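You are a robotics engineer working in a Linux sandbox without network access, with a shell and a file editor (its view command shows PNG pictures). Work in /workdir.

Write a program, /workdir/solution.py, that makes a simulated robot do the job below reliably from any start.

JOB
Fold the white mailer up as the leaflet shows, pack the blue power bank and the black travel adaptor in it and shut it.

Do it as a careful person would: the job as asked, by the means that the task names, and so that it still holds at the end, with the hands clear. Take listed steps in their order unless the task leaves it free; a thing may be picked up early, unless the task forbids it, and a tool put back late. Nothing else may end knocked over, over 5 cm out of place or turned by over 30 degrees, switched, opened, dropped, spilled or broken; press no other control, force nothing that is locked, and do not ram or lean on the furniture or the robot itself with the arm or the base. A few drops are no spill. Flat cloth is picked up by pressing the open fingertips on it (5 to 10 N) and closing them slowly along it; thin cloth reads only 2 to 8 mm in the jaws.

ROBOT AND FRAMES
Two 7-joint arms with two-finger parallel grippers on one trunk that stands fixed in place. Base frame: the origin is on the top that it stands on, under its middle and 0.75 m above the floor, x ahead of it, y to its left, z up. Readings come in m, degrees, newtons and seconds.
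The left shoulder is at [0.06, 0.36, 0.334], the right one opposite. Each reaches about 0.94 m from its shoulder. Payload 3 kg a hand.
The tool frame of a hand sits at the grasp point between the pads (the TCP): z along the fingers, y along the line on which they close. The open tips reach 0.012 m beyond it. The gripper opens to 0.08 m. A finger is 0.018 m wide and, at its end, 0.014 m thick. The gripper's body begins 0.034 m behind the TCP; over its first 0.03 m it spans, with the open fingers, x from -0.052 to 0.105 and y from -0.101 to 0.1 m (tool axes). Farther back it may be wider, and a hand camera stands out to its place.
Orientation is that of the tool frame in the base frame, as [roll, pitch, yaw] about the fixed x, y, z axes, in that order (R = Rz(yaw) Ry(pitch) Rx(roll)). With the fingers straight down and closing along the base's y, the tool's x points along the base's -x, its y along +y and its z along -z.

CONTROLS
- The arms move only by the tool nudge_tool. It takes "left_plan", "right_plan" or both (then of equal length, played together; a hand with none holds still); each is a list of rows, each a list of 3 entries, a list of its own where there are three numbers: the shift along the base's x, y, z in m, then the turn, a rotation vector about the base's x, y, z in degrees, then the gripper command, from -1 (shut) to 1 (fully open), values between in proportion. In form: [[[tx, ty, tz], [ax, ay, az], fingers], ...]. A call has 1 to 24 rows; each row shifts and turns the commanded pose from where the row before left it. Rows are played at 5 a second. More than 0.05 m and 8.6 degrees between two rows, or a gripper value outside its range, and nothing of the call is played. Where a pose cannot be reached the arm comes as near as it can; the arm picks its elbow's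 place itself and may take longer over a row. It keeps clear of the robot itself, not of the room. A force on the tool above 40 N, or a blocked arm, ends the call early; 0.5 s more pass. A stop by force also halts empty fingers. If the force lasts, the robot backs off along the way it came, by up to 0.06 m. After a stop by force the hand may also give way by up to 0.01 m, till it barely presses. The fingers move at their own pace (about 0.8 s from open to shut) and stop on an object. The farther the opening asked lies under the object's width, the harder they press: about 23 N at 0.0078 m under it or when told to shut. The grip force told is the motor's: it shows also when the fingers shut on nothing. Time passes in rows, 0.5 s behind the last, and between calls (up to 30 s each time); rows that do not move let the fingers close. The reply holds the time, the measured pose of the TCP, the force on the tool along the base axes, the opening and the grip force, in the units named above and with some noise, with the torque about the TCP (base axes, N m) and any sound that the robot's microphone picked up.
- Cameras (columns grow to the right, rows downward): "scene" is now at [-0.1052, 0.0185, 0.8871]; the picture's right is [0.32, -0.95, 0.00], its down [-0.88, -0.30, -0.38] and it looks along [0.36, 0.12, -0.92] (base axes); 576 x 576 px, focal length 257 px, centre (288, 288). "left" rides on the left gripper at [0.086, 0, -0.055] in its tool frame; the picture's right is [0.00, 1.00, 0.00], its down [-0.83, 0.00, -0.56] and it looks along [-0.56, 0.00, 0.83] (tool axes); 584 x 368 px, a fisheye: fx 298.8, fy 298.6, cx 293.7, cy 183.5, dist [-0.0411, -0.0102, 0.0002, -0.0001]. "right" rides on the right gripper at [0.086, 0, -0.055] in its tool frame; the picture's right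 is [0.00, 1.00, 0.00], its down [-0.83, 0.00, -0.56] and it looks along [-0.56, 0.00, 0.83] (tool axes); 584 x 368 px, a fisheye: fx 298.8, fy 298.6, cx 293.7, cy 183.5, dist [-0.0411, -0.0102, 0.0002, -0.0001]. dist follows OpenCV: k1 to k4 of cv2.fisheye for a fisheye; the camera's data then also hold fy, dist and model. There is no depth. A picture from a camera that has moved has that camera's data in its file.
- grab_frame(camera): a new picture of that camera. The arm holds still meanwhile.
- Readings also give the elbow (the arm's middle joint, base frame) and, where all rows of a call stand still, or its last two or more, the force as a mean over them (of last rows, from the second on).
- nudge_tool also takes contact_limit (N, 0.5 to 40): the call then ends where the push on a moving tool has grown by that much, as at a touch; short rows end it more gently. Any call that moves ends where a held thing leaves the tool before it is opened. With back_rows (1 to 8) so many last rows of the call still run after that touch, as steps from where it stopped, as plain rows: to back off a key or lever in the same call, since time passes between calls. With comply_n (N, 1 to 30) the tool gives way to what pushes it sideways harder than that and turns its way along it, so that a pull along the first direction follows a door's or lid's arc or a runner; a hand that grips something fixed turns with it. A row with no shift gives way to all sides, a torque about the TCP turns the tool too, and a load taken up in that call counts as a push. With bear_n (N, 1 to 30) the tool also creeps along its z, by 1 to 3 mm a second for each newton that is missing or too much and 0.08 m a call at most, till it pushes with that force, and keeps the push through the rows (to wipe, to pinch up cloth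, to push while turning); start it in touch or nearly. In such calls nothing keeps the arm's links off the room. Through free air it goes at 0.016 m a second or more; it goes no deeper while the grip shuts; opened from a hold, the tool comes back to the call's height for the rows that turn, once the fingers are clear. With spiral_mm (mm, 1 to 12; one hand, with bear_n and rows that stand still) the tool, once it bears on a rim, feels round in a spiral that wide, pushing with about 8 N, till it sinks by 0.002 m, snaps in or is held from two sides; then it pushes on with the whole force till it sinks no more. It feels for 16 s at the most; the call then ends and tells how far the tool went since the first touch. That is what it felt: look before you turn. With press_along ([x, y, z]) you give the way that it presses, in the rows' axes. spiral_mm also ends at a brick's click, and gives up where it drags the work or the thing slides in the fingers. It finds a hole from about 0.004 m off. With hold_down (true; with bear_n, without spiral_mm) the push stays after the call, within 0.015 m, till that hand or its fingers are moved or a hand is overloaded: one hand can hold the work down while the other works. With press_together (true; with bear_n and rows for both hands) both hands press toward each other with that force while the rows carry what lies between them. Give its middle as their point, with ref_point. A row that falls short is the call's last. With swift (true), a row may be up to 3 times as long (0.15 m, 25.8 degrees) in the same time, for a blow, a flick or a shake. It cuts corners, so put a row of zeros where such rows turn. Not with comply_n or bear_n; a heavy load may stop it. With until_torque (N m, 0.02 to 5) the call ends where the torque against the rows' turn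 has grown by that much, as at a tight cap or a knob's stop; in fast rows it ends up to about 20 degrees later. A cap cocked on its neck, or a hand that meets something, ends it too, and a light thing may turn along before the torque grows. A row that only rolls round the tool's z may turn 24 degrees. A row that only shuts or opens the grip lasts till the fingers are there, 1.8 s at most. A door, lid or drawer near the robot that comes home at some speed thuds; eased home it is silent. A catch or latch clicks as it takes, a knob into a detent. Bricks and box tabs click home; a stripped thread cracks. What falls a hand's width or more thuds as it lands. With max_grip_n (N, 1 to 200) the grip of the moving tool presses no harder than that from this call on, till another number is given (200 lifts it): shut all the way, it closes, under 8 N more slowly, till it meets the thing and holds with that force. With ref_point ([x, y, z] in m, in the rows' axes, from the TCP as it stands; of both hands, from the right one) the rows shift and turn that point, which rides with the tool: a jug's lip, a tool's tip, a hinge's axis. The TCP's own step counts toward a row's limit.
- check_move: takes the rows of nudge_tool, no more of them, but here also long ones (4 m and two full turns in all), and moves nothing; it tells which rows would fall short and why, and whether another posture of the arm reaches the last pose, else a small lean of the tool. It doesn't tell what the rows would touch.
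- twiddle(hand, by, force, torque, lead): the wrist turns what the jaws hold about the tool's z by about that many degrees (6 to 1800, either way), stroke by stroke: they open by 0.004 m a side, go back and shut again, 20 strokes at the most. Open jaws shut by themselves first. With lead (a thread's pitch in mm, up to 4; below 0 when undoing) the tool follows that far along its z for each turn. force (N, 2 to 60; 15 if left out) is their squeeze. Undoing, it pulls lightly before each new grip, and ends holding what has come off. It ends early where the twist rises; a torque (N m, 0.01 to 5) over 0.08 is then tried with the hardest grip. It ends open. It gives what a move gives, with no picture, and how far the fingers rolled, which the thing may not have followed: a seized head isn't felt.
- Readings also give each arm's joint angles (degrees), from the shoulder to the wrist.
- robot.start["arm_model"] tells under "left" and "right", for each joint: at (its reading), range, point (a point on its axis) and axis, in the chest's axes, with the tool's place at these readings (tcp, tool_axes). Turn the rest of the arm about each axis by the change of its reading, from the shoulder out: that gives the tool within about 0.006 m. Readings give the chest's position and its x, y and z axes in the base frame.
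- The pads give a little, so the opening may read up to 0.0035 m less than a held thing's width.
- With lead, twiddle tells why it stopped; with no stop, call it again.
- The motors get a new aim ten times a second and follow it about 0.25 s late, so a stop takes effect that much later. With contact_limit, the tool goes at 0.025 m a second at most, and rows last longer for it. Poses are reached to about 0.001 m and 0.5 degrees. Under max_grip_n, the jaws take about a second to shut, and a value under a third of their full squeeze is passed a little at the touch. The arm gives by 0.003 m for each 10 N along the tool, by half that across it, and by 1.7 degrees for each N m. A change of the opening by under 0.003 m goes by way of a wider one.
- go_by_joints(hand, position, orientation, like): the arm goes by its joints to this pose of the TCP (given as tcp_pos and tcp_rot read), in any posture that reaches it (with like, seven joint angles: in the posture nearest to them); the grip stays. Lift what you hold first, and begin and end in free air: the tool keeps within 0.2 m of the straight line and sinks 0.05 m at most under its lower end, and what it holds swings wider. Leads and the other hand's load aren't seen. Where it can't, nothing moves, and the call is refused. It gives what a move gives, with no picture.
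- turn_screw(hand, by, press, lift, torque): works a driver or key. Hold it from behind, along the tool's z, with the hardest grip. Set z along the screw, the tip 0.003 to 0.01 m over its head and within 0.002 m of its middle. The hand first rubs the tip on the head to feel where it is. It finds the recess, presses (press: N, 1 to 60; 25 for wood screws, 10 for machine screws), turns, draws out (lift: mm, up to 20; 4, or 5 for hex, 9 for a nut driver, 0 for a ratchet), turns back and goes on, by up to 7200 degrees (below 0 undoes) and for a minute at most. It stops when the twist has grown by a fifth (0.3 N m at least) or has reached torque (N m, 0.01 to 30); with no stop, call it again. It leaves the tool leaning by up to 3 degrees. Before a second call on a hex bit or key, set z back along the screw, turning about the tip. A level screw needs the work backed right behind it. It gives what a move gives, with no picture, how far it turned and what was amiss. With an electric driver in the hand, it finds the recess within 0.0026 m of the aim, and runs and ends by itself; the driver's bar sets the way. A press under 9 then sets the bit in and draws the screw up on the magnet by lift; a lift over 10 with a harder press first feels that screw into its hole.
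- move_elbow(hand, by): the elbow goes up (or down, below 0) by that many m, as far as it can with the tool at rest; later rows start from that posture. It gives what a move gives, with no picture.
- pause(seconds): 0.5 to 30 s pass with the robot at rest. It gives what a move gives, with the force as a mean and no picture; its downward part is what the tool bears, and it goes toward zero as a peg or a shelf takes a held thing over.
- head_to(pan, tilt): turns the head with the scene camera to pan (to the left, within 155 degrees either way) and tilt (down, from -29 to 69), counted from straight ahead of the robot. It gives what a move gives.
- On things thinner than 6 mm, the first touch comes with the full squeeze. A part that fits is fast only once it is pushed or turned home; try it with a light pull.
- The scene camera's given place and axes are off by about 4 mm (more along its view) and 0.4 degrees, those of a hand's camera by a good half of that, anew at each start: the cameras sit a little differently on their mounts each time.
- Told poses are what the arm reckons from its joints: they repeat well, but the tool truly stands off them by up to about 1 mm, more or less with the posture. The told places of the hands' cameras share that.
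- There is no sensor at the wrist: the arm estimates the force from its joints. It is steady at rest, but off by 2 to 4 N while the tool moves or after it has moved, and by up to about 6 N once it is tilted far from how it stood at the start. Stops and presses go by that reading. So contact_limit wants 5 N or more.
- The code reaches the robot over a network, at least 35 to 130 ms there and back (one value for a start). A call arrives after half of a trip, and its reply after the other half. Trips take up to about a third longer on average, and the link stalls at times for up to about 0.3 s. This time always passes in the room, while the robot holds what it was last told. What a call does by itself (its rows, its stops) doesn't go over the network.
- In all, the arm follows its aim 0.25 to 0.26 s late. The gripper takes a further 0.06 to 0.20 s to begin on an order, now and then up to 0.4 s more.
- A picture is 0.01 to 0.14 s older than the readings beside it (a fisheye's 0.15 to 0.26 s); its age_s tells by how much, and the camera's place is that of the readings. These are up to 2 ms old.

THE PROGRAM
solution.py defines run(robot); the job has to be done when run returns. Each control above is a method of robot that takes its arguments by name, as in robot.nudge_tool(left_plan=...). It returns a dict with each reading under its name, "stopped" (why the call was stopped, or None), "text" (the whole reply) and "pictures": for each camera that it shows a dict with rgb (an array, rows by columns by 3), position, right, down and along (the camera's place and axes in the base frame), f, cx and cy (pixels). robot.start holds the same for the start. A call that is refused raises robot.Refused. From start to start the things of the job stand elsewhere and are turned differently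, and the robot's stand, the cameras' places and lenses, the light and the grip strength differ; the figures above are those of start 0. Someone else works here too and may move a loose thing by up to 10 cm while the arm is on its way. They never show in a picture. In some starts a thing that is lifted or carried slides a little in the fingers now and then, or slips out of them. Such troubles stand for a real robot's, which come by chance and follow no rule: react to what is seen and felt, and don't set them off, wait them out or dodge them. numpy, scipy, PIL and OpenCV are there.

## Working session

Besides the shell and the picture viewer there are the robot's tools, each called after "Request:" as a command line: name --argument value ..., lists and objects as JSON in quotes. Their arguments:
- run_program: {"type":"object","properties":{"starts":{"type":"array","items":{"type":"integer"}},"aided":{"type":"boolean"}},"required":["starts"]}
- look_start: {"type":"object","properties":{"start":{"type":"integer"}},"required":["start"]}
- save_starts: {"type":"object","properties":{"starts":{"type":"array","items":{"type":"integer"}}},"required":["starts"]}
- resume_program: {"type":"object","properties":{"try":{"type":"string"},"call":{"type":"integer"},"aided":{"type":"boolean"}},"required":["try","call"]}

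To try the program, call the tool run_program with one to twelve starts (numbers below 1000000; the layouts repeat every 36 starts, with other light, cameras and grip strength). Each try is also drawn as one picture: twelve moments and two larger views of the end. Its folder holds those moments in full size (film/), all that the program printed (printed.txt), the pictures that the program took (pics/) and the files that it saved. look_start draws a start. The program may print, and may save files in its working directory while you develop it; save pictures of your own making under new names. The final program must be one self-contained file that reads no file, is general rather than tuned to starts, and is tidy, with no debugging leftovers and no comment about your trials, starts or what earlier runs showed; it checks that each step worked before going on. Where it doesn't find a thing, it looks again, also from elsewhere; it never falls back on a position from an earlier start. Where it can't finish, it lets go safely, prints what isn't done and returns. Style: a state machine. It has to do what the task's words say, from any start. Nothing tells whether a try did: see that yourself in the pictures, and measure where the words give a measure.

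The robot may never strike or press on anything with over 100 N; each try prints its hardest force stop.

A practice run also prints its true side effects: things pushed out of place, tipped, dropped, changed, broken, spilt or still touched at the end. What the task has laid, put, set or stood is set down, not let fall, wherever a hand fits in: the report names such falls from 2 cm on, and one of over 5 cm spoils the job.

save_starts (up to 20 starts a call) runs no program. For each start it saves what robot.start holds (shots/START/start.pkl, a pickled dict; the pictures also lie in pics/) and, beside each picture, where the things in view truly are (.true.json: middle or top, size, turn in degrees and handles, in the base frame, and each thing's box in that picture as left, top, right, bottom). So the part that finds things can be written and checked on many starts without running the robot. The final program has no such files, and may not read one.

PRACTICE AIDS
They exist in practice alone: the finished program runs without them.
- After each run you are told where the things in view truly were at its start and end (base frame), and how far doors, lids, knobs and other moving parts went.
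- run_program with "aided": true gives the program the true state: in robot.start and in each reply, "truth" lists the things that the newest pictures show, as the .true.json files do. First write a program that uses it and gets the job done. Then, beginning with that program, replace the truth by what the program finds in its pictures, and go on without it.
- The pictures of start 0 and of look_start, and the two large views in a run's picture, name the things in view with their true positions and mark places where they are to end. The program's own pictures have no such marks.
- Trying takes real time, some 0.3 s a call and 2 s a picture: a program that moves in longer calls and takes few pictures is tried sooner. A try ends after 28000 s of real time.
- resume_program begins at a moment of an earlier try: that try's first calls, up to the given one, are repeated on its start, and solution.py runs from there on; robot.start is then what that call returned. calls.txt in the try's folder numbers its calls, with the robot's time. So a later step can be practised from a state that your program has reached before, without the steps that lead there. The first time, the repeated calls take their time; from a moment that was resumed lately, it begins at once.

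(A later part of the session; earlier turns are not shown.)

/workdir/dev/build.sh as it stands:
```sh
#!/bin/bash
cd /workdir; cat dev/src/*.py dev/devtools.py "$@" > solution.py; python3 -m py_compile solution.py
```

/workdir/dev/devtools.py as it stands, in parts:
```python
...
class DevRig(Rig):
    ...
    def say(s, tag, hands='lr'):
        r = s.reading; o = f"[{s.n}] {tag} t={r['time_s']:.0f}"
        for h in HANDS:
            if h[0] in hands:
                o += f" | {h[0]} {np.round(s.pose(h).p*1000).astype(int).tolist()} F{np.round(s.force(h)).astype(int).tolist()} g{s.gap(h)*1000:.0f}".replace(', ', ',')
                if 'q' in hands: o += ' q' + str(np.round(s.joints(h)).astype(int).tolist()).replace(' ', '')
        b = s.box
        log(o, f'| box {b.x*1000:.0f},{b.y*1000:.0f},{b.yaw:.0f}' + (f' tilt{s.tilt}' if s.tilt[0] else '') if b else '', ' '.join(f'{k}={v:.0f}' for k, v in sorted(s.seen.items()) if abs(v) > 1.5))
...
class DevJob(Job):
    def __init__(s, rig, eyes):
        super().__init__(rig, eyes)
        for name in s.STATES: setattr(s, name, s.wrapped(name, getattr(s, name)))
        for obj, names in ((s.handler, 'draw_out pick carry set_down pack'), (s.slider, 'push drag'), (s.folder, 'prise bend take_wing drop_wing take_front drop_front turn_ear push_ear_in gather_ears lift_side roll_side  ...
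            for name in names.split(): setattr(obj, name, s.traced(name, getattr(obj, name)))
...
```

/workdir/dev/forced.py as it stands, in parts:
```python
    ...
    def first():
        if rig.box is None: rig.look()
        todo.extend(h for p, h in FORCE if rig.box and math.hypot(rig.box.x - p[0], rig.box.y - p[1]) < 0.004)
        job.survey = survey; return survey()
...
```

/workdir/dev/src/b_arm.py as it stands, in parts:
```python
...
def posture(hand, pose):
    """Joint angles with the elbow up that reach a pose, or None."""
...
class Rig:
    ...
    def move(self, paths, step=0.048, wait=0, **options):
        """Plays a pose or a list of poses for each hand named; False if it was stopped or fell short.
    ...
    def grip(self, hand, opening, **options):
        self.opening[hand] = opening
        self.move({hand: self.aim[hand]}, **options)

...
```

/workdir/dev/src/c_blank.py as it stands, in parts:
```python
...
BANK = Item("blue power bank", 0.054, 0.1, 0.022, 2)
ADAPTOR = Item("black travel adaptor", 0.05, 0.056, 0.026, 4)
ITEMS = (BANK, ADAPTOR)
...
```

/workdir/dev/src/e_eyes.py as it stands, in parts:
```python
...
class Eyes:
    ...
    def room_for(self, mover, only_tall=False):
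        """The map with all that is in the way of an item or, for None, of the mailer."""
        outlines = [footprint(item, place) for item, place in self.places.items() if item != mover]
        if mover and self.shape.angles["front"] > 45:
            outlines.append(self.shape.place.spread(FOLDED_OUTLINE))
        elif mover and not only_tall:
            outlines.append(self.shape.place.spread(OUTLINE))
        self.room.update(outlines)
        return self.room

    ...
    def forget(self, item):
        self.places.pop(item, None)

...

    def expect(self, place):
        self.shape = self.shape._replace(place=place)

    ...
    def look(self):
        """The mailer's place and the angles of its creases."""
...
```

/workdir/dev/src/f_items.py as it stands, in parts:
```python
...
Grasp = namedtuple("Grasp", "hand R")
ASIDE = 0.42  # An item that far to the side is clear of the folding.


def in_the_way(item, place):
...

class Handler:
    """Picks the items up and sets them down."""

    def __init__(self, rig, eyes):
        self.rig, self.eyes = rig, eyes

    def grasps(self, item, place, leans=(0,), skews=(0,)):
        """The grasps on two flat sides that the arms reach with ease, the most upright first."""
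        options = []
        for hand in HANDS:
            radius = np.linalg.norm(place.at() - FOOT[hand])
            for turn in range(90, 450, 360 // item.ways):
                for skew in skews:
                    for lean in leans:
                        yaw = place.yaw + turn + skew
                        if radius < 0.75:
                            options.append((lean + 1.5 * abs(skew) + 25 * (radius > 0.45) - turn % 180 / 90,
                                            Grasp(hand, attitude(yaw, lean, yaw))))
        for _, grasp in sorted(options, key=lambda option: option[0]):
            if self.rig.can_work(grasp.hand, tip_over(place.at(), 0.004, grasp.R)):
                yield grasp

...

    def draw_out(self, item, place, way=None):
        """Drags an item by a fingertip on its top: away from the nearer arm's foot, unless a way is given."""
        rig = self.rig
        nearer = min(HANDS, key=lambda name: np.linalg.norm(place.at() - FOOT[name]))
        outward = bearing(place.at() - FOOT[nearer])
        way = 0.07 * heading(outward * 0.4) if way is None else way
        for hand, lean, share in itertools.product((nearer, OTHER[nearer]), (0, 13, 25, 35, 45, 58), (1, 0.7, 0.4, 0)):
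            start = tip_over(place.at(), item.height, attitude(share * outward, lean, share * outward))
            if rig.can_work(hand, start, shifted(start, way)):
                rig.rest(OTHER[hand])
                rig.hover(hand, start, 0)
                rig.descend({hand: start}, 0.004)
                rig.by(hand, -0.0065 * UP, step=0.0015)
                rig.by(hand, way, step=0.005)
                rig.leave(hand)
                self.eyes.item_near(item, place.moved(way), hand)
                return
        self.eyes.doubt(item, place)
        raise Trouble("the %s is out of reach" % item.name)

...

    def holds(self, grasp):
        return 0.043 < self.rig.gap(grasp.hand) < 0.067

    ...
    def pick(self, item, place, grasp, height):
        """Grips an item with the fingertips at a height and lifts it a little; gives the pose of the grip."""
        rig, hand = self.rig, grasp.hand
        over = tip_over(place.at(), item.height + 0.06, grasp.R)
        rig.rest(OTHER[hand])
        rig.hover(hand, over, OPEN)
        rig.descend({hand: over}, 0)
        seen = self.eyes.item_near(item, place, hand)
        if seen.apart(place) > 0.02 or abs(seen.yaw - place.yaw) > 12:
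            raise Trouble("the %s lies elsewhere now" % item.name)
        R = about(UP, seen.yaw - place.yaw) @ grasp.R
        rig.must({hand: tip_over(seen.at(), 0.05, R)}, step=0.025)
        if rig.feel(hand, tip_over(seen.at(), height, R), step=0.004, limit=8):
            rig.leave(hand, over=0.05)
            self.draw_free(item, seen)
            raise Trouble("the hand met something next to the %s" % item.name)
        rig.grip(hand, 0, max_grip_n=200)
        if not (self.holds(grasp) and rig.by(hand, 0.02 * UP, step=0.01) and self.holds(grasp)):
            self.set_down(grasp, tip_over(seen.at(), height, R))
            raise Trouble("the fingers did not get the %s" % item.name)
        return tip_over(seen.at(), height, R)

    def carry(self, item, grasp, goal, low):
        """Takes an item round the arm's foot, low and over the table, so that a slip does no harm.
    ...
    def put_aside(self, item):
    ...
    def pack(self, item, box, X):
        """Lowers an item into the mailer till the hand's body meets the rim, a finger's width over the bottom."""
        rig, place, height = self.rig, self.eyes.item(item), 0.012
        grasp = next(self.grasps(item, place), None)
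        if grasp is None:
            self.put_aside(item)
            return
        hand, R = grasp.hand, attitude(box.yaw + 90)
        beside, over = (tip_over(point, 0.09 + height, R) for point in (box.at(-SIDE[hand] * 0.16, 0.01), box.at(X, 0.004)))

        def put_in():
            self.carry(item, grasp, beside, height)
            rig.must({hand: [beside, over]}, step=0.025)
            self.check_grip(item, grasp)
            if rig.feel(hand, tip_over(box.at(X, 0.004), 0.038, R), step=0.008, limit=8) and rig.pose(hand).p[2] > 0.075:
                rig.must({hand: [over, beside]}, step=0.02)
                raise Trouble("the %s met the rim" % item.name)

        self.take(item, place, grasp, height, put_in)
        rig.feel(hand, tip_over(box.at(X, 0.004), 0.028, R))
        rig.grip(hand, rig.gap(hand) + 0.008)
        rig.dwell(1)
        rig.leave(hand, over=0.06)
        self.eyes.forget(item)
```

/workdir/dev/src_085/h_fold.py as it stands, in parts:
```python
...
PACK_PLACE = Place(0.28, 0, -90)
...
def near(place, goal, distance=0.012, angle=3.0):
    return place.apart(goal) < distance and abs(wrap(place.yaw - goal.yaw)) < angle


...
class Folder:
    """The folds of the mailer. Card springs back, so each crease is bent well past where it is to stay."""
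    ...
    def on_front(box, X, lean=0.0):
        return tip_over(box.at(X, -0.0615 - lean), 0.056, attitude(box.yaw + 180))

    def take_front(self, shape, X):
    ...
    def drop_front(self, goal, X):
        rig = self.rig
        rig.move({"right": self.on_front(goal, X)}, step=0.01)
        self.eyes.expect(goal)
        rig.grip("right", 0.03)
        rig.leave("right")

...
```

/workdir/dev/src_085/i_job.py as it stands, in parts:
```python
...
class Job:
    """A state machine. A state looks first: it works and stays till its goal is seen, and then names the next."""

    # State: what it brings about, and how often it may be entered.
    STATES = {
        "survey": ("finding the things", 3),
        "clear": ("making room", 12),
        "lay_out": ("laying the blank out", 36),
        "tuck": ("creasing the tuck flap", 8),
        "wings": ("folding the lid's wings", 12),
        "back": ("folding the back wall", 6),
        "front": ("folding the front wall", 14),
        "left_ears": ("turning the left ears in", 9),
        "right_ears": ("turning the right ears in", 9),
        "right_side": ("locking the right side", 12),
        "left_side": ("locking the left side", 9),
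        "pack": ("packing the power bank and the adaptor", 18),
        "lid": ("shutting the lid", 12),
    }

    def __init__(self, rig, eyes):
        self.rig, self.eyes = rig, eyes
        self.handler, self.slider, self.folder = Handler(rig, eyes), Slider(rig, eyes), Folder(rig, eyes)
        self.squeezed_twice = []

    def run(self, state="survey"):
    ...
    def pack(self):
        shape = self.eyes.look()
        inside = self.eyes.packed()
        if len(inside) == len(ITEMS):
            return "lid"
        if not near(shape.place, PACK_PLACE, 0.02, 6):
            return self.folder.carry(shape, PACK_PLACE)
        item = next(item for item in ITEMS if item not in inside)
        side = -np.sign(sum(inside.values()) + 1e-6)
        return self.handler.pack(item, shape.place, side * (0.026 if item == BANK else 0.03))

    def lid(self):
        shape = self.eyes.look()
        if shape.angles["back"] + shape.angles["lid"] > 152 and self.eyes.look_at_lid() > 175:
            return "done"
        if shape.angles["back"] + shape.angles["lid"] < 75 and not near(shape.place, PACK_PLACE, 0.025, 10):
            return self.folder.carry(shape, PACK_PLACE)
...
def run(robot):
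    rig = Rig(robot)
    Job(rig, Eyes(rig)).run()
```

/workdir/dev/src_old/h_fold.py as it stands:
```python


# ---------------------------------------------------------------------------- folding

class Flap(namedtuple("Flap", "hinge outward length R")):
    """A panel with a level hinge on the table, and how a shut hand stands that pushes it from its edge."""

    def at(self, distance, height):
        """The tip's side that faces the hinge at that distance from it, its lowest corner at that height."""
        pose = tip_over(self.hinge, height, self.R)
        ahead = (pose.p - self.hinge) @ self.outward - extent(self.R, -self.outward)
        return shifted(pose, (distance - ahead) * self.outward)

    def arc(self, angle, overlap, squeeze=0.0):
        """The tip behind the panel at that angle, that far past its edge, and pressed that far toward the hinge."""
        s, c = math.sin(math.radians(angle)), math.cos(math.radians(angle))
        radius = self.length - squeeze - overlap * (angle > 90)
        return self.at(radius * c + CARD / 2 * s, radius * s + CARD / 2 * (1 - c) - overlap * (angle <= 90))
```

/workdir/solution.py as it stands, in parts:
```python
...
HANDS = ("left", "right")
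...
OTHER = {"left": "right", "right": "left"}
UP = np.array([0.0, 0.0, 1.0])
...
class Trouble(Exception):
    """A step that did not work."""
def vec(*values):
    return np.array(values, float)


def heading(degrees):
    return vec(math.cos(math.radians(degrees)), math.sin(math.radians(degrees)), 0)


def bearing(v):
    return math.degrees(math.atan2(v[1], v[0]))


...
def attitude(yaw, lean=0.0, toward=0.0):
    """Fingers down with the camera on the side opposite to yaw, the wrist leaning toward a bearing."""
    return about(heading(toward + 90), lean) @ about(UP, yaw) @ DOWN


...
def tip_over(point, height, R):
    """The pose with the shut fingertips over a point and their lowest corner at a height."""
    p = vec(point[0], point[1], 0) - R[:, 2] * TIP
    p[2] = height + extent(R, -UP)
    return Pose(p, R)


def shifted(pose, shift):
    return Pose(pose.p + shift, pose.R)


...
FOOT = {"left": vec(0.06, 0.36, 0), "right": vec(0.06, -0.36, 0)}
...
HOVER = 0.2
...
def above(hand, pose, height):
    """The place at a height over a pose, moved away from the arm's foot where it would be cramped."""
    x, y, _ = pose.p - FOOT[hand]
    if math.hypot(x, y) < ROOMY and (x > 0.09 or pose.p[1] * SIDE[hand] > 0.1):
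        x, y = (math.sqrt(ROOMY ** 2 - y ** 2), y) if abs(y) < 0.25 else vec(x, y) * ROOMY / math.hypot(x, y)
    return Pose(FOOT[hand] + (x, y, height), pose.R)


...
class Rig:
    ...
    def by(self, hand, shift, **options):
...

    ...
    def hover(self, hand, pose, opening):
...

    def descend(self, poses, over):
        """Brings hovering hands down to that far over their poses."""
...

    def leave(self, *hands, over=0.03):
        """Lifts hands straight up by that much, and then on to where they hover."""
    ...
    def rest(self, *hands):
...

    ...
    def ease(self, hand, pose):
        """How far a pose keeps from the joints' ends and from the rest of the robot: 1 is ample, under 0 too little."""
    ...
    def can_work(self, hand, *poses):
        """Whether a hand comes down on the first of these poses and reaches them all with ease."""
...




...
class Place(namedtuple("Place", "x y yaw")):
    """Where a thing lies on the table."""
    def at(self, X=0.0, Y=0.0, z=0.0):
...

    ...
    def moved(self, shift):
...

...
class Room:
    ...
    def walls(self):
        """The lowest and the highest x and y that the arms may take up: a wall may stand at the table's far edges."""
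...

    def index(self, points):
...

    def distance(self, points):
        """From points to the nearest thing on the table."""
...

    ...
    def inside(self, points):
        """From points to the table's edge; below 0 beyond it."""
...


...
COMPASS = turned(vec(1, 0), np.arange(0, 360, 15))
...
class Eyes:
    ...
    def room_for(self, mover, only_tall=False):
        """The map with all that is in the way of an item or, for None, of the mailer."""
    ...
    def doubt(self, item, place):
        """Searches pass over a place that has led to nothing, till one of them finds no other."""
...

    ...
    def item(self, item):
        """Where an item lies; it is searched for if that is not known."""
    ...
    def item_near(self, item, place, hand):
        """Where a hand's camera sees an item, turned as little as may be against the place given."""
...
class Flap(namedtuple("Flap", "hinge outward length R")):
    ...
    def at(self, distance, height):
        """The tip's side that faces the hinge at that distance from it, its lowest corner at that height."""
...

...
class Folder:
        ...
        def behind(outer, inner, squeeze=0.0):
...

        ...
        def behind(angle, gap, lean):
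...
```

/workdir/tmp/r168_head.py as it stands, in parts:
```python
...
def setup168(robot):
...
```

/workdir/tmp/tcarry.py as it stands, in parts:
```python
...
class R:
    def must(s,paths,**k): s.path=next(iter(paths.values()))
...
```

```bash
cd /workdir; cat dev/src/d3_find.py; cat tmp/r168_head.py | cut -c1-300
```

```text
# ---------------------------------------------------------------------------- finding things on the table

TABLE_SIZE = vec(0.84, 1.55)
COMPASS = turned(vec(1, 0), np.arange(0, 360, 15))


def disc(radius):
    return cv2.getStructuringElement(cv2.MORPH_ELLIPSE, (2 * radius + 1, 2 * radius + 1))


def grown(mask, radius):
    return cv2.dilate(mask.astype(np.uint8), disc(radius)) > 0


def wood_colour(views):
    """Blueness, greenness and brightness of the table top, as these pictures show it."""
    points = np.array([(x, y, 0) for x in np.arange(-0.08, 0.33, 0.01) for y in np.arange(-0.33, 0.55, 0.01)])
    colours = []
    for view in views:
        pixels = view.project(points)
        colours.append(view.colours(pixels[view.shows(pixels)]))
    colours = np.vstack(colours)
    return np.median(colours[np.abs(colours[:, 0] - np.percentile(colours[:, 0], 30)) < 0.1], 0)


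def top_view(views):
    """The colours on the map's cells, against that of the wood, and which cells are seen."""
    cells = np.dstack([Room.cells(), np.zeros(Room.SHAPE)])
    colours, weights = 0, 0
    for view in views:
        pixels, offsets = view.project(cells), view.frame()[0] - cells
        distance = np.linalg.norm(offsets, axis=-1)
        weight = view.shows(pixels) * (offsets[..., 2] > 0.35 * distance) * offsets[..., 2] / distance ** 3
        colours, weights = colours + weight[..., None] * (view.colours(pixels) - view.wood), weights + weight
    return (colours / np.maximum(weights, 1e-9)[..., None]).astype(np.float32), weights > 0


def find_table(colours, seen):
    """The bounds of the rectangle that has wood just inside its border and none just outside."""
    woodiness = np.exp(-(np.minimum(colours / (0.25, 0.07, 0.35), (9, 9, 0)) ** 2).sum(-1)).astype(np.float32)
    woodiness = np.pad((woodiness - 0.5) * seen, 40)
    rows, columns = np.round(TABLE_SIZE / Room.CELL).astype(int)
    border = np.pad(np.pad(np.zeros((rows - 6, columns - 6)), 3, constant_values=1), 3, constant_values=-1)
    scores = cv2.matchTemplate(woodiness.astype(np.float32), border.astype(np.float32), cv2.TM_CCORR)
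    index = np.moveaxis(np.indices(scores.shape), 0, -1)
    corners = Room.CORNER + (index + 3 - 40 - 0.5) * Room.CELL
    scores[~((corners < (0, -0.38)) & (corners + TABLE_SIZE > (0.2, 0.38))).all(-1)] = -np.inf
    x, y = corners[np.unravel_index(scores.argmax(), scores.shape)]
    return x, x + TABLE_SIZE[0], y, y + TABLE_SIZE[1]


def find_clutter(colours, seen, room, known):
    """The cells under things larger than the items: those of a strong colour, and the less clear ones next to these."""
    on_table = (room.inside(Room.cells()) > 0.012) & ~known
    blue, green, bright = np.moveaxis(colours, -1, 0)
    strong = on_table & seen & ((np.abs(blue + 0.25 * np.maximum(bright, 0)) > 0.27) | (np.abs(green) > 0.1) | (bright < -0.8))
    strong = cv2.morphologyEx((strong | on_table & ~seen & grown(strong, 4)).astype(np.uint8), cv2.MORPH_OPEN, disc(4))
    weak = on_table & grown(strong, 7) & (~seen | (np.abs(blue) > 0.14) | (np.abs(green) > 0.05) | (bright < -0.28))
    patches = cv2.connectedComponents(cv2.morphologyEx(weak.astype(np.uint8), cv2.MORPH_CLOSE, disc(4)))[1]
    return (patches > 0) & (np.bincount(patches.ravel())[patches] > 250)


def find_blank(views, room):
    """The flat blank's place and the share of its edges that are seen there."""
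    colours, seen = top_view(views)
    seen &= (room.inside(Room.cells()) > -0.06) & ~room.clutter
    card = np.clip(np.minimum((colours[..., 0] - 0.17) / 0.1, (colours[..., 2] + 0.35) / 0.1), -1, 1) * seen
    guesses = []
    for yaw in range(0, 360, 4):
        inside = np.zeros((71, 71), np.uint8)
        corners = turned(OUTLINE - MIDDLE, yaw) / Room.CELL + 35
        cv2.fillPoly(inside, [np.round(16 * corners[:, ::-1]).astype(np.int32)], 1, shift=4)
        scores = cv2.filter2D(card, -1, 3 * inside.astype(np.float32) - 2 * grown(inside, 2), borderType=cv2.BORDER_CONSTANT)
        middle = Room.cells()[np.unravel_index(scores.argmax(), scores.shape)]
        guesses.append((scores.max(), *(middle - turned(MIDDLE, yaw)), yaw))
    fits = []
    for _, *place in sorted(guesses)[-4:]:
        state = refine(views, as_state(Shape(place, FLAT)), (9, 7, 5, 3, 2, 2))
        found, due = support(views, state[None], np.flatnonzero(RIMS.cut))
        fits.append((found[0] / (due[0] + 10), Place(state[0], state[1], wrap(state[2]))))
    return max(fits)[::-1]


def item_masks(view, item):
    """The pixels that have an item's colour, for a few guesses at how it is lit."""
    blue, green, bright = view.blueness - view.wood[0], view.greenness - view.wood[1], view.brightness - view.wood[2]
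    if item == BANK:
        vivid = [(blue > limit) & (green < 0.15) for limit in (0.7, 0.95)]
        return vivid + [(blue > 0.45) & (green < 0.15) & grown(vivid[0], 12)]
    grey = (blue < 0.85) & (green < 0.05)
    dark = [grey & (blue > 0.3 + 0.35 * limit) & (bright < limit) for limit in (-0.35, -0.6, -0.85, -1.1)]
    glossy = dark[2] | grey & (blue > 0.18)
    return dark + [glossy & grown(dark[2], 30)]


def blobs(view, mask):
    """The outlines of a mask's patches."""
    mask = cv2.morphologyEx((mask & (view.clear > 0)).astype(np.uint8), cv2.MORPH_OPEN, disc(1))
    outlines = cv2.findContours(cv2.morphologyEx(mask, cv2.MORPH_CLOSE, disc(2)), cv2.RETR_EXTERNAL, cv2.CHAIN_APPROX_NONE)[0]
    return [outline[:, 0].astype(np.float32) for outline in outlines if len(outline) > 25]


def fit_item(view, item, outline):
    """The place of an item that gives this outline, by how many m the two differ, and how many m a pixel spans."""
    top, eye = view.on_plane(outline, item.height), view.frame()[0]
    distance = np.linalg.norm(top.mean(0) - eye)
    pixel = distance / view.picture["f"] * math.sqrt(distance / eye[2])
    reach = (top[:, :2] @ COMPASS.T).max(0) + 1.5 * pixel
    yaws = np.arange(0, 180, 0.5)
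    corners = turned(footprint(item, Place(0, 0, 0))[None], yaws[:, None])
    middle = np.tile(top.mean(0)[:2], (len(yaws), 1))
    for _ in range(6):
        upper = middle[:, None] + corners
        both = np.concatenate([upper, upper + (eye[:2] - upper) * item.height / eye[2]], 1)
        errors = reach - (both @ COMPASS.T).max(1)
        middle += 2 * errors @ COMPASS / len(COMPASS)
    misfit = np.sqrt(errors.var(1) + 0.3 * errors.mean(1) ** 2)
    return Place(*middle[misfit.argmin()], yaws[misfit.argmin()]), misfit.min(), pixel


def find_item(item, views, room):
    """The places on the table where an item may lie, the likeliest first."""
    fits = []
    for view in views:
        inner = cv2.erode(view.clear, disc(2))
        for outline in (outline for mask in item_masks(view, item) for outline in blobs(view, mask)):
            top = view.on_plane(outline, item.height)
            area = cv2.contourArea(cv2.convexHull(top[:, :2].astype(np.float32))) / (item.width * item.length)
            cut_off = (view.sample(inner, outline) < 0.5).mean()
            if 0.55 < area < 2.2 and cut_off < 0.3 and room.inside(top.mean(0)) > -0.01 and not room.littered(top.mean(0)):
                place, misfit, pixel = fit_item(view, item, outline)
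                if misfit < 0.0032 + 0.4 * pixel:
                    fits.append((misfit + pixel + 0.01 * cut_off, place))
    return [place for _, place in sorted(fits)]

BLOB168=b'eJztmE9o01Acx9P/zjnLcB5UWHsQHAgKUzwJqVMXZE4U59gGQtMu/UNjUtJ0E3GuHrYdfDefioKox128CUPBBgaKoIIbeBCEOpQdhjIvMnA2vvxe6tpuy9yKgphvD32/3+f3vr8k7yWHl3PfuLudAQ3hFuTJqLwqYORO89EURt4LclZSM5iiqCAJ+Dxu6WCWfgJyi0JMXZ72KMl4Ynk+izyDstwPlgkPoVy+sOv4fdKeY5/Ui5oxCG3bLQXJQEj4oGDmrTcEBROHYmEoaGpt1qCgDgrexZ0adf
def setup168(robot):
    rig = DevRig(robot); eyes = LogEyes(rig); restore(rig, eyes, BLOB168, 563); eyes.fast = of('left', LOCKED) + of('right', LOCKED)
    rig.opening.update(left=0.08, right=0.08); eyes.expect(PACK_PLACE)
    views = eyes.look_from(*LOOKOUTS[1]) + eyes.look_from(*LOOKOUTS[2])
    for c in CAMERAS: eyes.woods[c][:] = wood_colour([v for v in views if v.camera == c])
    eyes.look(); eyes.read_mounts(eyes.views + views)
    return rig, eyes, DevJob(rig, eyes)
```

```bash
cd /workdir; sed -n 140,330p dev/src/h_fold.py
```

```text
    def crease_wings(self, shape, hands):
        """Two flat wings are prised against each other; else one is folded while the other hand holds the lid."""
        rig, box = self.rig, shape.place
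        broad = {hand: Flap(box.at(-SIDE[hand] * 0.082, 0.206), heading(box.yaw + 90 + 90 * SIDE[hand]), 0.063,
                            attitude(box.yaw + 90)) for hand in HANDS}
        narrow = {hand: flap._replace(R=attitude(box.yaw + 90 - 90 * SIDE[hand])) for hand, flap in broad.items()}
        if max(shape.angles[hand + " wing"] for hand in HANDS) < 9:
            rig.hover("left", broad["left"].beyond(0.008, 0), 0)
            self.approach("right", broad["right"].beyond(0.008, 0), 0)
            self.prise(broad)
            self.bend(narrow, SPRUNG, 154, 0.024)
        else:
            hand, other = hands[0], OTHER[hands[0]]
            self.hold_down(other, tip_over(box.at(-SIDE[other] * 0.075, 0.09), CARD,
                                           attitude(box.yaw + 90 - 70 * SIDE[other])), 0)
            self.fold_flap(hand, narrow[hand], shape.angles[hand + " wing"], 154, 0.024)
        rig.leave(*HANDS, over=0.05)

    def crease_front(self, shape):
        """The wall is lifted with the left hand close to its hinge, and bent over with that hand out of its way."""
        rig, box, front = self.rig, shape.place, shape.angles["front"]
        Y, lean, top = (-0.032, 0, 76) if front < 22 else (0.042, 4, 143)
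        self.hold_down("left", tip_over(box.at(-0.121, Y), CARD, attitude(box.yaw - 90, lean, box.yaw - 90)), OPEN, 0.007)
        flap = Flap(box.at(0.025, -0.0615), heading(box.yaw - 90), 0.0725, attitude(box.yaw + 180))
        self.fold_flap("right", flap, front, top, give=0.002)
        rig.leave("right", over=0.05)
        rig.rest("right")
        # The push may have crept the mailer toward the table's edge.
        rig.by("left", 0.003 * UP, step=0.002)
        rig.by("left", vec(np.clip(SIDE_PLACE["left"].x - 0.005 - box.x, -0.015, 0), 0, 0), step=0.003)
        rig.leave("left", over=0.05)

    # ------------------------------------------------------------------------ the back wall, by a wing of the lid

    @staticmethod
    def on_wing(box, back, short=0.0):
        """The right hand on the right wing, with the back wall at an angle and the lid level."""
        Y, z = vec(0.0615, CARD / 2) + (0.0725 - short) * slope(back) + (0.037, 0.03)
        return Pose(box.at(0.082, Y, z), attitude(box.yaw + 90))

    def take_wing(self, shape):
        rig, pose = self.rig, self.on_wing(shape.place, shape.angles["back"])
        self.approach("right", pose, 0.03)
        rig.descend({"right": pose}, 0.05)
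        rig.must({"right": pose}, step=0.015)
        self.pinch("right", pose)

    def drop_wing(self, goal, back):
        rig = self.rig
        rig.must({"right": self.on_wing(goal, back)}, step=0.012)
        self.eyes.expect(goal)
        rig.grip("right", 0.03)
        rig.leave("right", over=0.06)

    def crease_back(self, shape):
        """The wing cranks the back wall over, the left hand making way for it, and then takes the mailer forward."""
        rig, box, back = self.rig, BACK_PLACE, shape.angles["back"]
        close, aside = (tip_over(box.at(-0.058, Y), CARD, attitude(box.yaw + 90)) for Y in (0.016, -0.034))

        def crank(start, end):
            angles = np.linspace(start, end, math.ceil(abs(end - start) / 6.5) + 1)[1:]
            rig.must({"right": [self.on_wing(box, angle, 0.001) for angle in angles]})

        rig.rest("right")
        rig.hover("left", aside, 0.04)
        self.take_wing(shape)
        rig.must({"right": self.on_wing(box, back)}, step=0.01)
        self.eyes.expect(box)
        if back < 30:
            rig.press("left", close, 0.006)
            crank(back, 88)
            back = 36
            crank(88, back)
            rig.by("left", 0.012 * UP, step=0.006)
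        rig.press("left", aside, 0.0055)
        for start, end in ((back, 90), (90, 76)):
            crank(start, 138)
            rig.dwell()
            crank(138, end)
        rig.leave("left")
        self.drop_wing(SIDE_PLACE["left"], 72)

    # ------------------------------------------------------------------------ carrying by the front wall

    @staticmethod
    def on_front(box, X, lean=0.0):
        return tip_over(box.at(X, -0.0615 - lean), 0.056, attitude(box.yaw + 180))

    def take_front(self, shape, X):
        rig = self.rig
        start = self.on_front(shape.place, X, 0.05 * slope(shape.angles["front"])[0])
        rig.rest("left")
        self.approach("right", start, 0.03)
        rig.descend({"right": start}, 0.03)
        rig.must({"right": start}, step=0.015)
        self.pinch("right", self.on_front(shape.place, X), max_grip_n=200)

    def drop_front(self, goal, X):
        rig = self.rig
        rig.move({"right": self.on_front(goal, X)}, step=0.01)
        self.eyes.expect(goal)
        rig.grip("right", 0.03)
        rig.leave("right")

    def carry(self, shape, goal):
        if shape.angles["front"] > 60:
            self.take_front(shape, 0.03)
            self.drop_front(goal, 0.03)
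        else:
            self.rig.rest("left")
            self.take_wing(shape)
            self.drop_wing(goal, shape.angles["back"])

    # ------------------------------------------------------------------------ the ears

    def turn_ear(self, shape, hand, wall):
        """On a back ear the hand leans out, so that it passes the lid's wing."""
        rig, box = self.rig, shape.place
        sx, sy = -SIDE[hand], 1 if wall == "back" else -1

        def fork(angle, lean_out=0.0):
            c, s = slope(angle)
            along = sx * c * heading(box.yaw) - sy * s * heading(box.yaw + 90)
            lean = np.interp(angle, (50, 120), (0, 16)) if wall == "back" else 0
            point = box.at(sx * 0.09, sy * (0.0615 + lean_out)) + (0.049 if wall == "back" else 0.042) * along
            return tip_over(point, 0.05 - 0.009 * slope(lean)[1], attitude(bearing(-along), lean, bearing(along)))

        start = max(shape.angles["%s %s ear" % (hand, wall)], 0)
        rig.hover(hand, fork(start, 0.012), 0.05)
        rig.descend({hand: fork(start, 0.012)}, 0.035)
        rig.must({hand: shifted(fork(start, 0.012), 0.002 * UP)}, step=0.02)
        self.pinch(hand, fork(start), max_grip_n=12)
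        rig.must({hand: [fork(angle) for angle in np.arange(153, start, -8.0)[::-1]]}, wait=1)
        rig.dwell()
        rig.must({hand: [fork(angle) for angle in np.linspace(153, 88, 9)]})
        rig.grip(hand, 0.02, max_grip_n=200)
        rig.leave(hand, over=0.04)

    def turn_ears(self, shape, hand, walls):
        box, other = shape.place, OTHER[hand]
        X = 0.175 if other == "right" else -0.155
        self.hold_down(other, tip_over(box.at(X, 0.04), CARD, attitude(box.yaw + 90 - 90 * SIDE[other])), 0)
        for wall in walls:
            self.turn_ear(shape, hand, wall)
        self.rig.leave(other, over=0.01)

    def gather_ears(self, shape):
        """The left hand draws both left ears together, which stands the front and back walls up and holds the box."""
        rig, box = self.rig, shape.place
        X = -0.09 - 0.047 * np.mean([slope(shape.angles[ear])[0] for ear in of("left", EARS)])
        steps = [(opening, tip_over(box.at(X, Y), z, attitude(box.yaw + turn))) for opening, Y, z, turn in (
            (0.044, 0.004, 0.07, 6), (0.036, 0.003, 0.068, 9), (0.028, 0.002, 0.066, 12), (0.02, 0.002, 0.063, 15),
            (0.012, 0.002, 0.06, 18), (0.006, 0.002, 0.057, 18), (0, 0.002, 0.056, 18))]
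        rig.rest("right")
        self.approach("left", steps[0][1], steps[0][0])
        rig.descend({"left": steps[0][1]}, 0.012)
        for rig.opening["left"], pose in steps:
            rig.must({"left": pose}, step=0.002, wait=1)

    def push_ear_in(self, box, Y):
        """Pushes a left ear in that has crept open, for it would hold the side down."""
        rig = self.rig
        outside, inside = (tip_over(box.at(X, Y), 0.04, attitude(box.yaw + 90)) for X in (-0.136, -0.101))
        rig.hover("left", outside, 0)
        rig.descend({"left": outside}, 0.04)
        rig.must({"left": [outside, inside, outside]}, step=0.008)
        rig.leave("left", over=0.04)

    # ------------------------------------------------------------------------ the side walls

    def lift_side(self, box, hand):
        """Prises a side up on one corner of the fingertip, gets the other corner below its edge and creases it."""
        rig, sx = self.rig, -SIDE[hand]
        upright, outward = attitude(box.yaw + 90 + 90 * sx), sx * heading(box.yaw)
        radial = bearing(box.at(sx * 0.25) - FOOT[hand])
        first = upright.T @ (-0.009 * outward - 0.0145 * heading(box.yaw + 90)) + TIP * UP

        def touching(corner, Y, X, z, yaw, lean):
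            R = about(heading(radial + 90), lean) @ about(UP, -sx * yaw) @ upright
            return Pose(box.at(sx * X, Y, z) - R @ corner, R)

        def on_first(X, z, yaw=6, lean=0):
            return touching(first, -0.0145, X, z, yaw, lean)

        height = rig.seat({hand: on_first(0.251, 0)})[hand]
        box = box.moved(rig.find_edge(hand, on_first(0.243, height), outward))
        rig.must({hand: on_first(0.24, height)}, step=0.001, wait=1)
        lift = [side_edge(0, angle, 0.0665) + (0, height) for angle in (1, 3, 6, 10)]
        rig.must({hand: [on_first(*point) for point in lift]})
        X, z = lift[-1]
        flush = on_first(X, z, 0, 15)
```

```bash
cd /workdir; cp -r dev/src dev/src_086; python3 - <<'P'
p='dev/src/f_items.py'; s=open(p).read()
a=s.index('    def draw_out('); b=s.index('    def holds(')
s=s[:a]+'''    def draw(self, item, place, way):
        """Drags an item by a fingertip on its top. Where it can, the wrist leans ahead, clear of what stays behind."""
        rig = self.rig
        hands = by_distance(place)
        outward = {hand: bearing(place.at() - FOOT[hand]) for hand in hands}
        ahead = [(hand, attitude(outward[hand], 25, bearing(way))) for hand in hands]
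        others = [(hand, attitude(share * outward[hands[0]], lean, share * outward[hands[0]]))
                  for hand, lean, share in itertools.product(hands, (13, 25, 35, 45, 58), (1, 0.7, 0.4, 0))]
        for hand, R in ahead + others:
            start = tip_over(place.at(), item.height, R)
            if rig.can_work(hand, start, shifted(start, way)):
                rig.rest(OTHER[hand])
                rig.hover(hand, start, 0)
                rig.descend({hand: start}, 0.004)
                rig.by(hand, -0.0065 * UP, step=0.0015)
                rig.by(hand, way, step=0.005)
                rig.leave(hand)
                self.eyes.item_near(item, place.moved(way), hand)
                return
        self.eyes.doubt(item, place)
        raise Trouble("the %s is out of reach" % item.name)

    def draw_out(self, item, place):
        """Drags an item that no grasp reaches away from the nearer arm's foot."""
        self.draw(item, place, 0.07 * heading(0.4 * bearing(place.at() - FOOT[by_distance(place)[0]])))

    def draw_free(self, item, place):
        """Drags an item away from what lies close by, where that leaves the fingers more room."""
        room = self.eyes.room_for(item, only_tall=True)
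        ways = np.vstack([(0, 0), 0.04 * COMPASS])
        goals = place.at()[:2] + ways
        radius = np.min([np.linalg.norm(goals - FOOT[hand][:2], axis=1) for hand in HANDS], 0)
        best = np.argmax(np.minimum(room.distance(goals), 0.1) + 3 * np.minimum(room.inside(goals), 0.04)
                         + 0.3 * np.minimum(radius, 0.32) - 0.01 * np.any(ways, 1))
        if best:
            self.draw(item, place, np.r_[ways[best], 0])

'''+s[b:]
s=s.replace('''class Handler:
''','''def by_distance(place):
    """The hands, that with the nearer foot first."""
    return sorted(HANDS, key=lambda hand: np.linalg.norm(place.at() - FOOT[hand]))


class Handler:
''')
s=s.replace('''ASIDE = 0.42  # An item that far to the side is clear of the folding.
''','''ASIDE = 0.42  # An item that far to the side is clear of the folding.
BESIDE = 0.21  # That far from the folded mailer's middle, a hand on the table is clear of its walls.
''')
s=s.replace("rig.must({hand: tip_over(seen.at(), 0.05, R)}, step=0.025)","rig.must({hand: tip_over(seen.at(), 0.08, R)}, step=0.025)")
s=s.replace('''        grasp = next(self.grasps(item, place), None)
        if grasp is None:
''','''        offset = place.y - box.y
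        if abs(offset) < BESIDE:
            self.draw(item, place, vec(0, np.sign(offset) * min(BESIDE + 0.02 - abs(offset), 0.07), 0))
            return
        grasp = next(self.grasps(item, place), None)
        if grasp is None:
''')
open(p,'w').write(s)
p='dev/src/i_job.py'; s=open(p).read()
s=s.replace('"clear": ("making room", 12)','"clear": ("making room", 20)').replace('adaptor", 18)','adaptor", 30)')
open(p,'w').write(s)
p='dev/devtools.py'; s=open(p).read()
s=s.replace("'draw_out pick carry","'draw pick carry")
open(p,'w').write(s)
P
cat tmp/tcarry.py | head -40; dev/build.sh dev/full_truth.py; cp solution.py tmp/sol_dev.py; cp tmp/final_v1.py solution.py
cat > tmp/tdraw.py <<'P'
import sys; sys.path.insert(0,'/workdir/tmp')
import os; os.chdir('/tmp')
from sol_dev import *
class R(Rig):
    def __init__(s): s.walls=(vec(-1,-0.8),vec(0.715,0.9))
rig=R()
for x in (0.25,0.29,0.33):
  for y in (0.122,0.15,0.19,-0.122,-0.15,-0.19):
    place=Place(x,y,0); way=vec(0,np.sign(y)*min(BESIDE+0.02-abs(y),0.07),0)
    hands=by_distance(place); outward={h:bearing(place.at()-FOOT[h]) for h in hands}
    o=[]
    for h in hands:
        st=tip_over(place.at(),0.024,attitude(outward[h],25,bearing(way)))
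        o.append((h,[round(rig.ease(h,p),2) for p in (st,shifted(st,way),above(h,st,HOVER),above(h,shifted(st,way),HOVER))]))
    print(x,y,o)
P
python3 tmp/tdraw.py
```

```text
import sys, pickle, glob, os
os.chdir('/workdir/tmp')
exec(''.join(open(f).read() for f in sorted(glob.glob('/workdir/dev/src/*.py'))))
class R:
    def must(s,paths,**k): s.path=next(iter(paths.values()))
    def gap(s,h): return 0.054
imgs=[]
for run,hand,start,other,goal,folded in (('072_start60','left',(0.2,0.68),(0.3,0.662),(0.29,0.16),1),('072_start60','left',(0.3,0.662),None,(0.29,0.16),1),('069_start39','left',(0.232,0.538),(0.2,0.72),(0.29,0.16),1),('083_start125','left',(0.181,0.72),(0.27,0.541),(0.29,0.16),1),('083_start107','left',(0.153,-0.143),(0.166,0.641),(0.32,0.642),0),('083_start125','left',(0.2,-0.174),(0.27,0.541),(0.181,0.72),0),('072_start60','left',(0.089,-0.173),(0.12,0.568),(0.3,0.662),0),('083_start107','left',(0.32,0.642),(0.166,0.641),(0.29,0.16),1)):
    S=pickle.load(open(f'/workdir/runs/{run}/snaps.pkl','rb')); d=S[sorted(S)[2]]
    rig=R(); e=Eyes.__new__(Eyes); e.room=Room(d['table'], np.unpackbits(np.frombuffer(d['clutter'], np.uint8))[:36000].reshape(Room.SHAPE)>0)
    e.places={BANK:Place(*start,0)}
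    if other: e.places[ADAPTOR]=Place(*other,0)
    e.shape=Shape(PACK_PLACE,{**FLAT,'front':90*folded})
    rig.aim={hand:tip_over(start,0.03,attitude(bearing(vec(*start)-FOOT[hand][:2])))}
    Handler(rig,e).carry(BANK,Grasp(hand,None),tip_over(goal,0.1,attitude(0)),0.012)
    im=np.full(Room.SHAPE+(3,),255,np.uint8); im[e.room.inside(Room.cells())>0]=(150,200,230); im[e.room.free<=0]=(90,90,90)
    im=cv2.resize(im,None,fx=4,fy=4,interpolation=cv2.INTER_NEAREST)
    for p in rig.path:
        c=((p.p[:2]-Room.CORNER)/0.01*4+2).astype(int); h=p.p[2]-TIP-0.012
        cv2.circle(im,(int(c[1]),int(c[0])),3,(0,0,255) if h>0.05 else (0,150,0) if h>0.025 else (255,0,0),-1)
    imgs.append(im[200:560,360:860][::-1,::-1]); print(run,[int(1000*np.linalg.norm((p.p-FOOT[hand])[:2])) for p in rig.path], min(posture(hand,p) is not None for p in rig.path))
cv2.imwrite('carry.png',np.vstack([np.hstack(imgs[i:i+2]) for i in range(0,8,2)]))
0.25 0.122 [('left', [-1.0, -1.0, -1.0, np.float64(-0.06)]), ('right', [1.0, 0.69, -0.62, -1.01])]
0.25 0.15 [('left', [-1.0, -1.0, -1.0, np.float64(0.08)]), ('right', [1.0, 0.31, -0.94, -1.68])]
0.25 0.19 [('left', [-1.0, -1.0, np.float64(-0.07), np.float64(0.12)]), ('right', [0.72, 0.14, -1.01, -1.95])]
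0.25 -0.122 [('right', [-1.0, -1.0, -1.0, np.float64(-0.06)]), ('left', [1.0, -0.03, 1.0, -0.45])]
0.25 -0.15 [('right', [-1.0, -1.0, -1.0, np.float64(0.08)]), ('left', [0.78, -0.53, 0.45, -0.85])]
0.25 -0.19 [('right', [-1.0, -1.0, np.float64(-0.07), np.float64(0.12)]), ('left', [0.01, -0.7, -0.41, -0.94])]
0.29 0.122 [('left', [np.float64(-1.78), -1.0, -1.0, np.float64(-0.06)]), ('right', [1.0, -0.12, -1.53, -2.09])]
0.29 0.15 [('left', [-1.0, -1.0, -1.0, np.float64(0.08)]), ('right', [0.92, -0.61, -1.98, -2.07])]
0.29 0.19 [('left', [-1.0, -1.0, np.float64(-0.07), np.float64(0.12)]), ('right', [-0.07, -0.72, -2.09, -2.15])]
0.29 -0.122 [('right', [np.float64(-1.78), -1.0, -1.0, np.float64(-0.06)]), ('left', [1.0, -0.12, 0.62, -1.31])]
0.29 -0.15 [('right', [-1.0, -1.0, -1.0, np.float64(0.08)]), ('left', [0.92, -0.61, -0.2, -1.85])]
0.29 -0.19 [('right', [-1.0, -1.0, np.float64(-0.07), np.float64(0.12)]), ('left', [-0.07, -0.72, -1.26, -1.98])]
0.33 0.122 [('left', [np.float64(-1.1), np.float64(-0.72), np.float64(0.1), np.float64(-0.06)]), ('right', [0.49, -0.46, -1.94, -2.66])]
0.33 0.15 [('left', [np.float64(-0.99), np.float64(-0.48), np.float64(-0.1), np.float64(0.08)]), ('right', [0.18, -1.03, -2.51, -2.62])]
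0.33 0.19 [('left', [np.float64(-0.74), np.float64(-0.38), np.float64(-0.07), np.float64(0.12)]), ('right', [-0.41, -1.16, -2.66, -2.66])]
0.33 -0.122 [('right', [np.float64(-1.1), np.float64(-0.72), np.float64(0.1), np.float64(-0.06)]), ('left', [0.49, -0.46, 0.41, -1.68])]
0.33 -0.15 [('right', [np.float64(-0.99), np.float64(-0.48), np.float64(-0.1), np.float64(0.08)]), ('left', [0.18, -1.03, -0.46, -2.34])]
0.33 -0.19 [('right', [np.float64(-0.74), np.float64(-0.38), np.float64(-0.07), np.float64(0.12)]), ('left', [-0.41, -1.16, -1.63, -2.51])]
```

```bash
cd /workdir; cat > tmp/tdraw.py <<'P'
import sys; sys.path.insert(0,'/workdir/tmp')
import os; os.chdir('/tmp')
from sol_dev import *
class R(Rig):
    def __init__(s): s.walls=(vec(-1,-0.8),vec(0.715,0.9))
rig=R()
for x,y in ((0.28,0),(0.292,-0.04),(0.292,-0.07),(0.292,-0.085),(0.292,-0.1),(0.292,0.1),(0.28,0.1),(0.28,-0.1)):
  for X in (0.03,0,-0.03):
    p=Folder.on_front(Place(x,y,-90),X)
    print(x,y,X,[round(float(rig.ease('right',q)),2) for q in (p,shifted(p,0.05*UP),above('right',p,HOVER))], np.round(posture('right',p)))
P
python3 tmp/tdraw.py; grep -n "take_front\|drop_front" dev/src/*.py
```

```text
0.28 0 0.03 [0.89, 0.8, 0.94] [ 64.   8.   0. 161.   0.  11. -26.]
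0.28 0 0 [1.0, 1.0, 1.0] [ 66.  10.   0. 157.   0.  13. -24.]
0.28 0 -0.03 [1.0, 1.0, 1.0] [ 68.  13.   0. 152.   0.  15. -22.]
0.292 -0.04 0.03 [0.46, 0.36, 0.51] [ 60.   5.   0. 167.   0.   9. -30.]
0.292 -0.04 0 [0.83, 0.75, 0.89] [ 62.   7.   0. 162.   0.  11. -28.]
0.292 -0.04 -0.03 [1.0, 1.0, 1.0] [ 64.  10.   0. 157.   0.  13. -26.]
0.292 -0.07 0.03 [0.09, -0.01, 0.42] [ 57.   2.   0. 171.   0.   7. -33.]
0.292 -0.07 0 [0.46, 0.36, 0.51] [ 60.   5.   0. 167.   0.   9. -30.]
0.292 -0.07 -0.03 [0.83, 0.75, 0.89] [ 62.   7.   0. 162.   0.  11. -28.]
0.292 -0.085 0.03 [-0.08, -1.0, 0.42] [ 55.   1.   0. 173.   0.   6. -35.]
0.292 -0.085 0 [0.27, 0.17, 0.42] [ 58.   3.   0. 169.   0.   8. -32.]
0.292 -0.085 -0.03 [0.64, 0.55, 0.7] [ 61.   6.   0. 164.   0.  10. -29.]
dev/src/h_fold.py:228:    def take_front(self, shape, X):
dev/src/h_fold.py:237:    def drop_front(self, goal, X):
dev/src/h_fold.py:246:            self.take_front(shape, 0.03)
dev/src/h_fold.py:247:            self.drop_front(goal, 0.03)
dev/src/h_fold.py:464:        self.take_front(shape, 0.07)
dev/src/h_fold.py:476:            self.drop_front(PACK_PLACE, 0.07)AttributeError: 'NoneType' object has no attribute 'rint'

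The above exception was the direct cause of the following exception:

Traceback (most recent call last):
  File "/workdir/tmp/tdraw.py", line 10, in <module>
    print(x,y,X,[round(float(rig.ease('right',q)),2) for q in (p,shifted(p,0.05*UP),above('right',p,HOVER))], np.round(posture('right',p)))
                                                                                                              ~~~~~~~~^^^^^^^^^^^^^^^^^^^^
TypeError: loop of ufunc does not support argument 0 of type NoneType which has no callable rint method
```

```bash
cd /workdir; python3 - <<'P'
p='dev/src/f_items.py'; s=open(p).read()
a=s.index('    def draw(self'); b=s.index('                rig.rest(OTHER[hand])\n                rig.hover(hand, start, 0)')
s=s[:a]+'''    def draw(self, item, place, way):
        """Drags an item by a fingertip on its top."""
        rig, hands = self.rig, by_distance(place)
        outward = bearing(place.at() - FOOT[hands[0]])
        for hand, lean, share in itertools.product(hands, (0, 13, 25, 35, 45, 58), (1, 0.7, 0.4, 0)):
            start = tip_over(place.at(), item.height, attitude(share * outward, lean, share * outward))
            if rig.can_work(hand, start, shifted(start, way)):
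'''+s[b:]
s=s.replace('''        offset = place.y - box.y
        if abs(offset) < BESIDE:
            self.draw(item, place, vec(0, np.sign(offset) * min(BESIDE + 0.02 - abs(offset), 0.07), 0))
            return
''','')
s=s.replace('''        """The grasps on two flat sides that the arms reach with ease, the most upright first."""
        options = []
        for hand in HANDS:
''','''        """The grasps on two flat sides that the arms reach with ease, the most upright first.

        No hand reaches across the mailer once that stands.
        """
        options = []
        for hand in by_distance(place)[:1 if self.eyes.mailer_stands() else 2]:
''')
s=s.replace("BESIDE = 0.21  # That far from the folded mailer's middle, a hand on the table is clear of its walls.","BESIDE = 0.21  # That far to the side of the folded mailer, a hand on the table is clear of its walls.")
open(p,'w').write(s)
p='dev/src/e_eyes.py'; s=open(p).read()
s=s.replace('if mover and self.shape.angles["front"] > 45:','if mover and self.mailer_stands():')
s=s.replace('''    def expect(self, place):
''','''    def mailer_stands(self):
        return self.shape.angles["front"] > 45

    def expect(self, place):
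''')
open(p,'w').write(s)
p='dev/src/h_fold.py'; s=open(p).read()
s=s.replace('''            self.take_front(shape, 0.03)
            self.drop_front(goal, 0.03)
''','''            X = np.clip(min(shape.place.y, goal.y) + 0.07, -0.04, 0.03)  # The hand keeps away from its arm's foot.
            self.take_front(shape, X)
            self.drop_front(goal, X)
''')
open(p,'w').write(s)
p='dev/src/i_job.py'; s=open(p).read()
a=s.index('        if not near(shape.place, PACK_PLACE, 0.02, 6):'); b=s.index('        side = -np.sign')
s=s[:a]+'''        item = next(item for item in ITEMS if item not in inside)
        y = self.eyes.item(item).y
        too_close = abs(y) < BESIDE
        goal = PACK_PLACE.moved((0.01, -np.sign(y) * 0.095)) if too_close else PACK_PLACE
        if not near(shape.place, goal, 0.02, 6):
            return self.folder.carry(shape, goal)
        if too_close:
            return self.handler.put_aside(item)
'''+s[b:]
open(p,'w').write(s)
P
sed -n '/def pack(self):/,/def lid/p' dev/src/i_job.py; sed -n 455,480p dev/src/h_fold.py; sed -n '/^def find_packed/,/^def [a-z_]*(/p' dev/src/d4_shape.py
```

```text
    def pack(self):
        shape = self.eyes.look()
        inside = self.eyes.packed()
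        if len(inside) == len(ITEMS):
            return "lid"
        item = next(item for item in ITEMS if item not in inside)
        y = self.eyes.item(item).y
        too_close = abs(y) < BESIDE
        goal = PACK_PLACE.moved((0.01, -np.sign(y) * 0.095)) if too_close else PACK_PLACE
        if not near(shape.place, goal, 0.02, 6):
            return self.folder.carry(shape, goal)
        if too_close:
            return self.handler.put_aside(item)
        side = -np.sign(sum(inside.values()) + 1e-6)
        return self.handler.pack(item, shape.place, side * (0.026 if item == BANK else 0.03))

    def lid(self):
            if self.rig.clicks >= 2:
                return

    def fold_right_side(self, shape):
        self.gather_ears(shape)
        self.fold_side(shape.place, "right")
        self.rig.leave("left")

    def fold_left_side(self, shape):
        rig = self.rig
        self.take_front(shape, 0.07)
        try:
            hold = self.on_front(LAST_WALL_PLACE, 0.07)
            rig.must({"right": hold}, step=0.01)
            rig.must({"right": shifted(hold, -0.003 * UP)}, step=0.001)
            for ear, Y in zip(of("left", EARS), (-0.025, 0.02)):
                if shape.angles[ear] < 80 and not lifted(shape, "left"):
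                    self.push_ear_in(LAST_WALL_PLACE, Y)
            self.fold_side(LAST_WALL_PLACE, "left")
        finally:
            rig.let_go("left")
            rig.rest("left")
            self.drop_front(PACK_PLACE, 0.07)

    # ------------------------------------------------------------------------ the lid

def find_packed(views, box):
    """The items that show inside the open mailer, with their X in it: one by its blue, one as a dark square."""
    X, Y = np.meshgrid(np.arange(-20, 21) * 0.004, np.arange(-18, 19) * 0.004, indexing="ij")
    points, colours, weights = box.at(X[..., None], Y[..., None], 0.027), 0, 0
    for view in (view for view in views if view.camera in HANDS):
        eye, pixels = view.frame()[0], view.project(points)
        at_rim = points + (eye - points) * 0.048 / (eye[2] - 0.027)
        weight = view.shows(pixels) * (np.abs((at_rim - box.at()) @ heading(box.yaw)) < 0.082) + 0.001
        colours, weights = colours + weight[..., None] * (view.colours(pixels) - view.wood), weights + weight
    blue, _, bright = np.moveaxis(colours / weights[..., None], -1, 0)
    free = (cv2.blur(1.0 * (blue > 1), (9, 9)) < 0.05) & (np.abs(X) < 0.054) & (np.abs(Y) < 0.034)
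    darkness = -cv2.blur(bright, (9, 9)) * free
    packed = {}
    if (blue > 1).sum() * 0.004 ** 2 > 0.4 * BANK.width * BANK.length:
        packed[BANK] = float(X[blue > 1].mean())
    if darkness.max() > 0.7:
        packed[ADAPTOR] = float(X.flat[darkness.argmax()])
    return packed


def find_lid(view, box):
```

```bash
cd /workdir; cat > tmp/r168_b.py <<'P'

def experiment(robot):
    rig, eyes, job = setup168(robot)
    H = job.handler; plain = H.carry; drops = [(BANK, -0.135, 0.0), (ADAPTOR, 0.135, 0.01)]
    def carry(item, grasp, goal, low):
        plain(item, grasp, goal, low)
        if drops and item == drops[0][0] and goal.p[2] > 0.09:
            _, X, Y = drops.pop(0); box = eyes.shape.place
            rig.move({grasp.hand: [tip_over(box.at(X, Y), 0.1, goal.R), tip_over(box.at(X, Y), 0.085, goal.R)]}, step=0.02)
            rig.grip(grasp.hand, 0.08); rig.leave(grasp.hand); eyes.forget(item); raise Trouble('test drop')
    H.carry = carry
    job.STATES = {**job.STATES, 'pack': ('packing', 18)}
    job.lid = lambda: 'done'
    job.run('pack'); rig.look(); rig.say('end')
P
dev/build.sh tmp/r168_head.py tmp/r168_b.py
```

```text
(no output)
```

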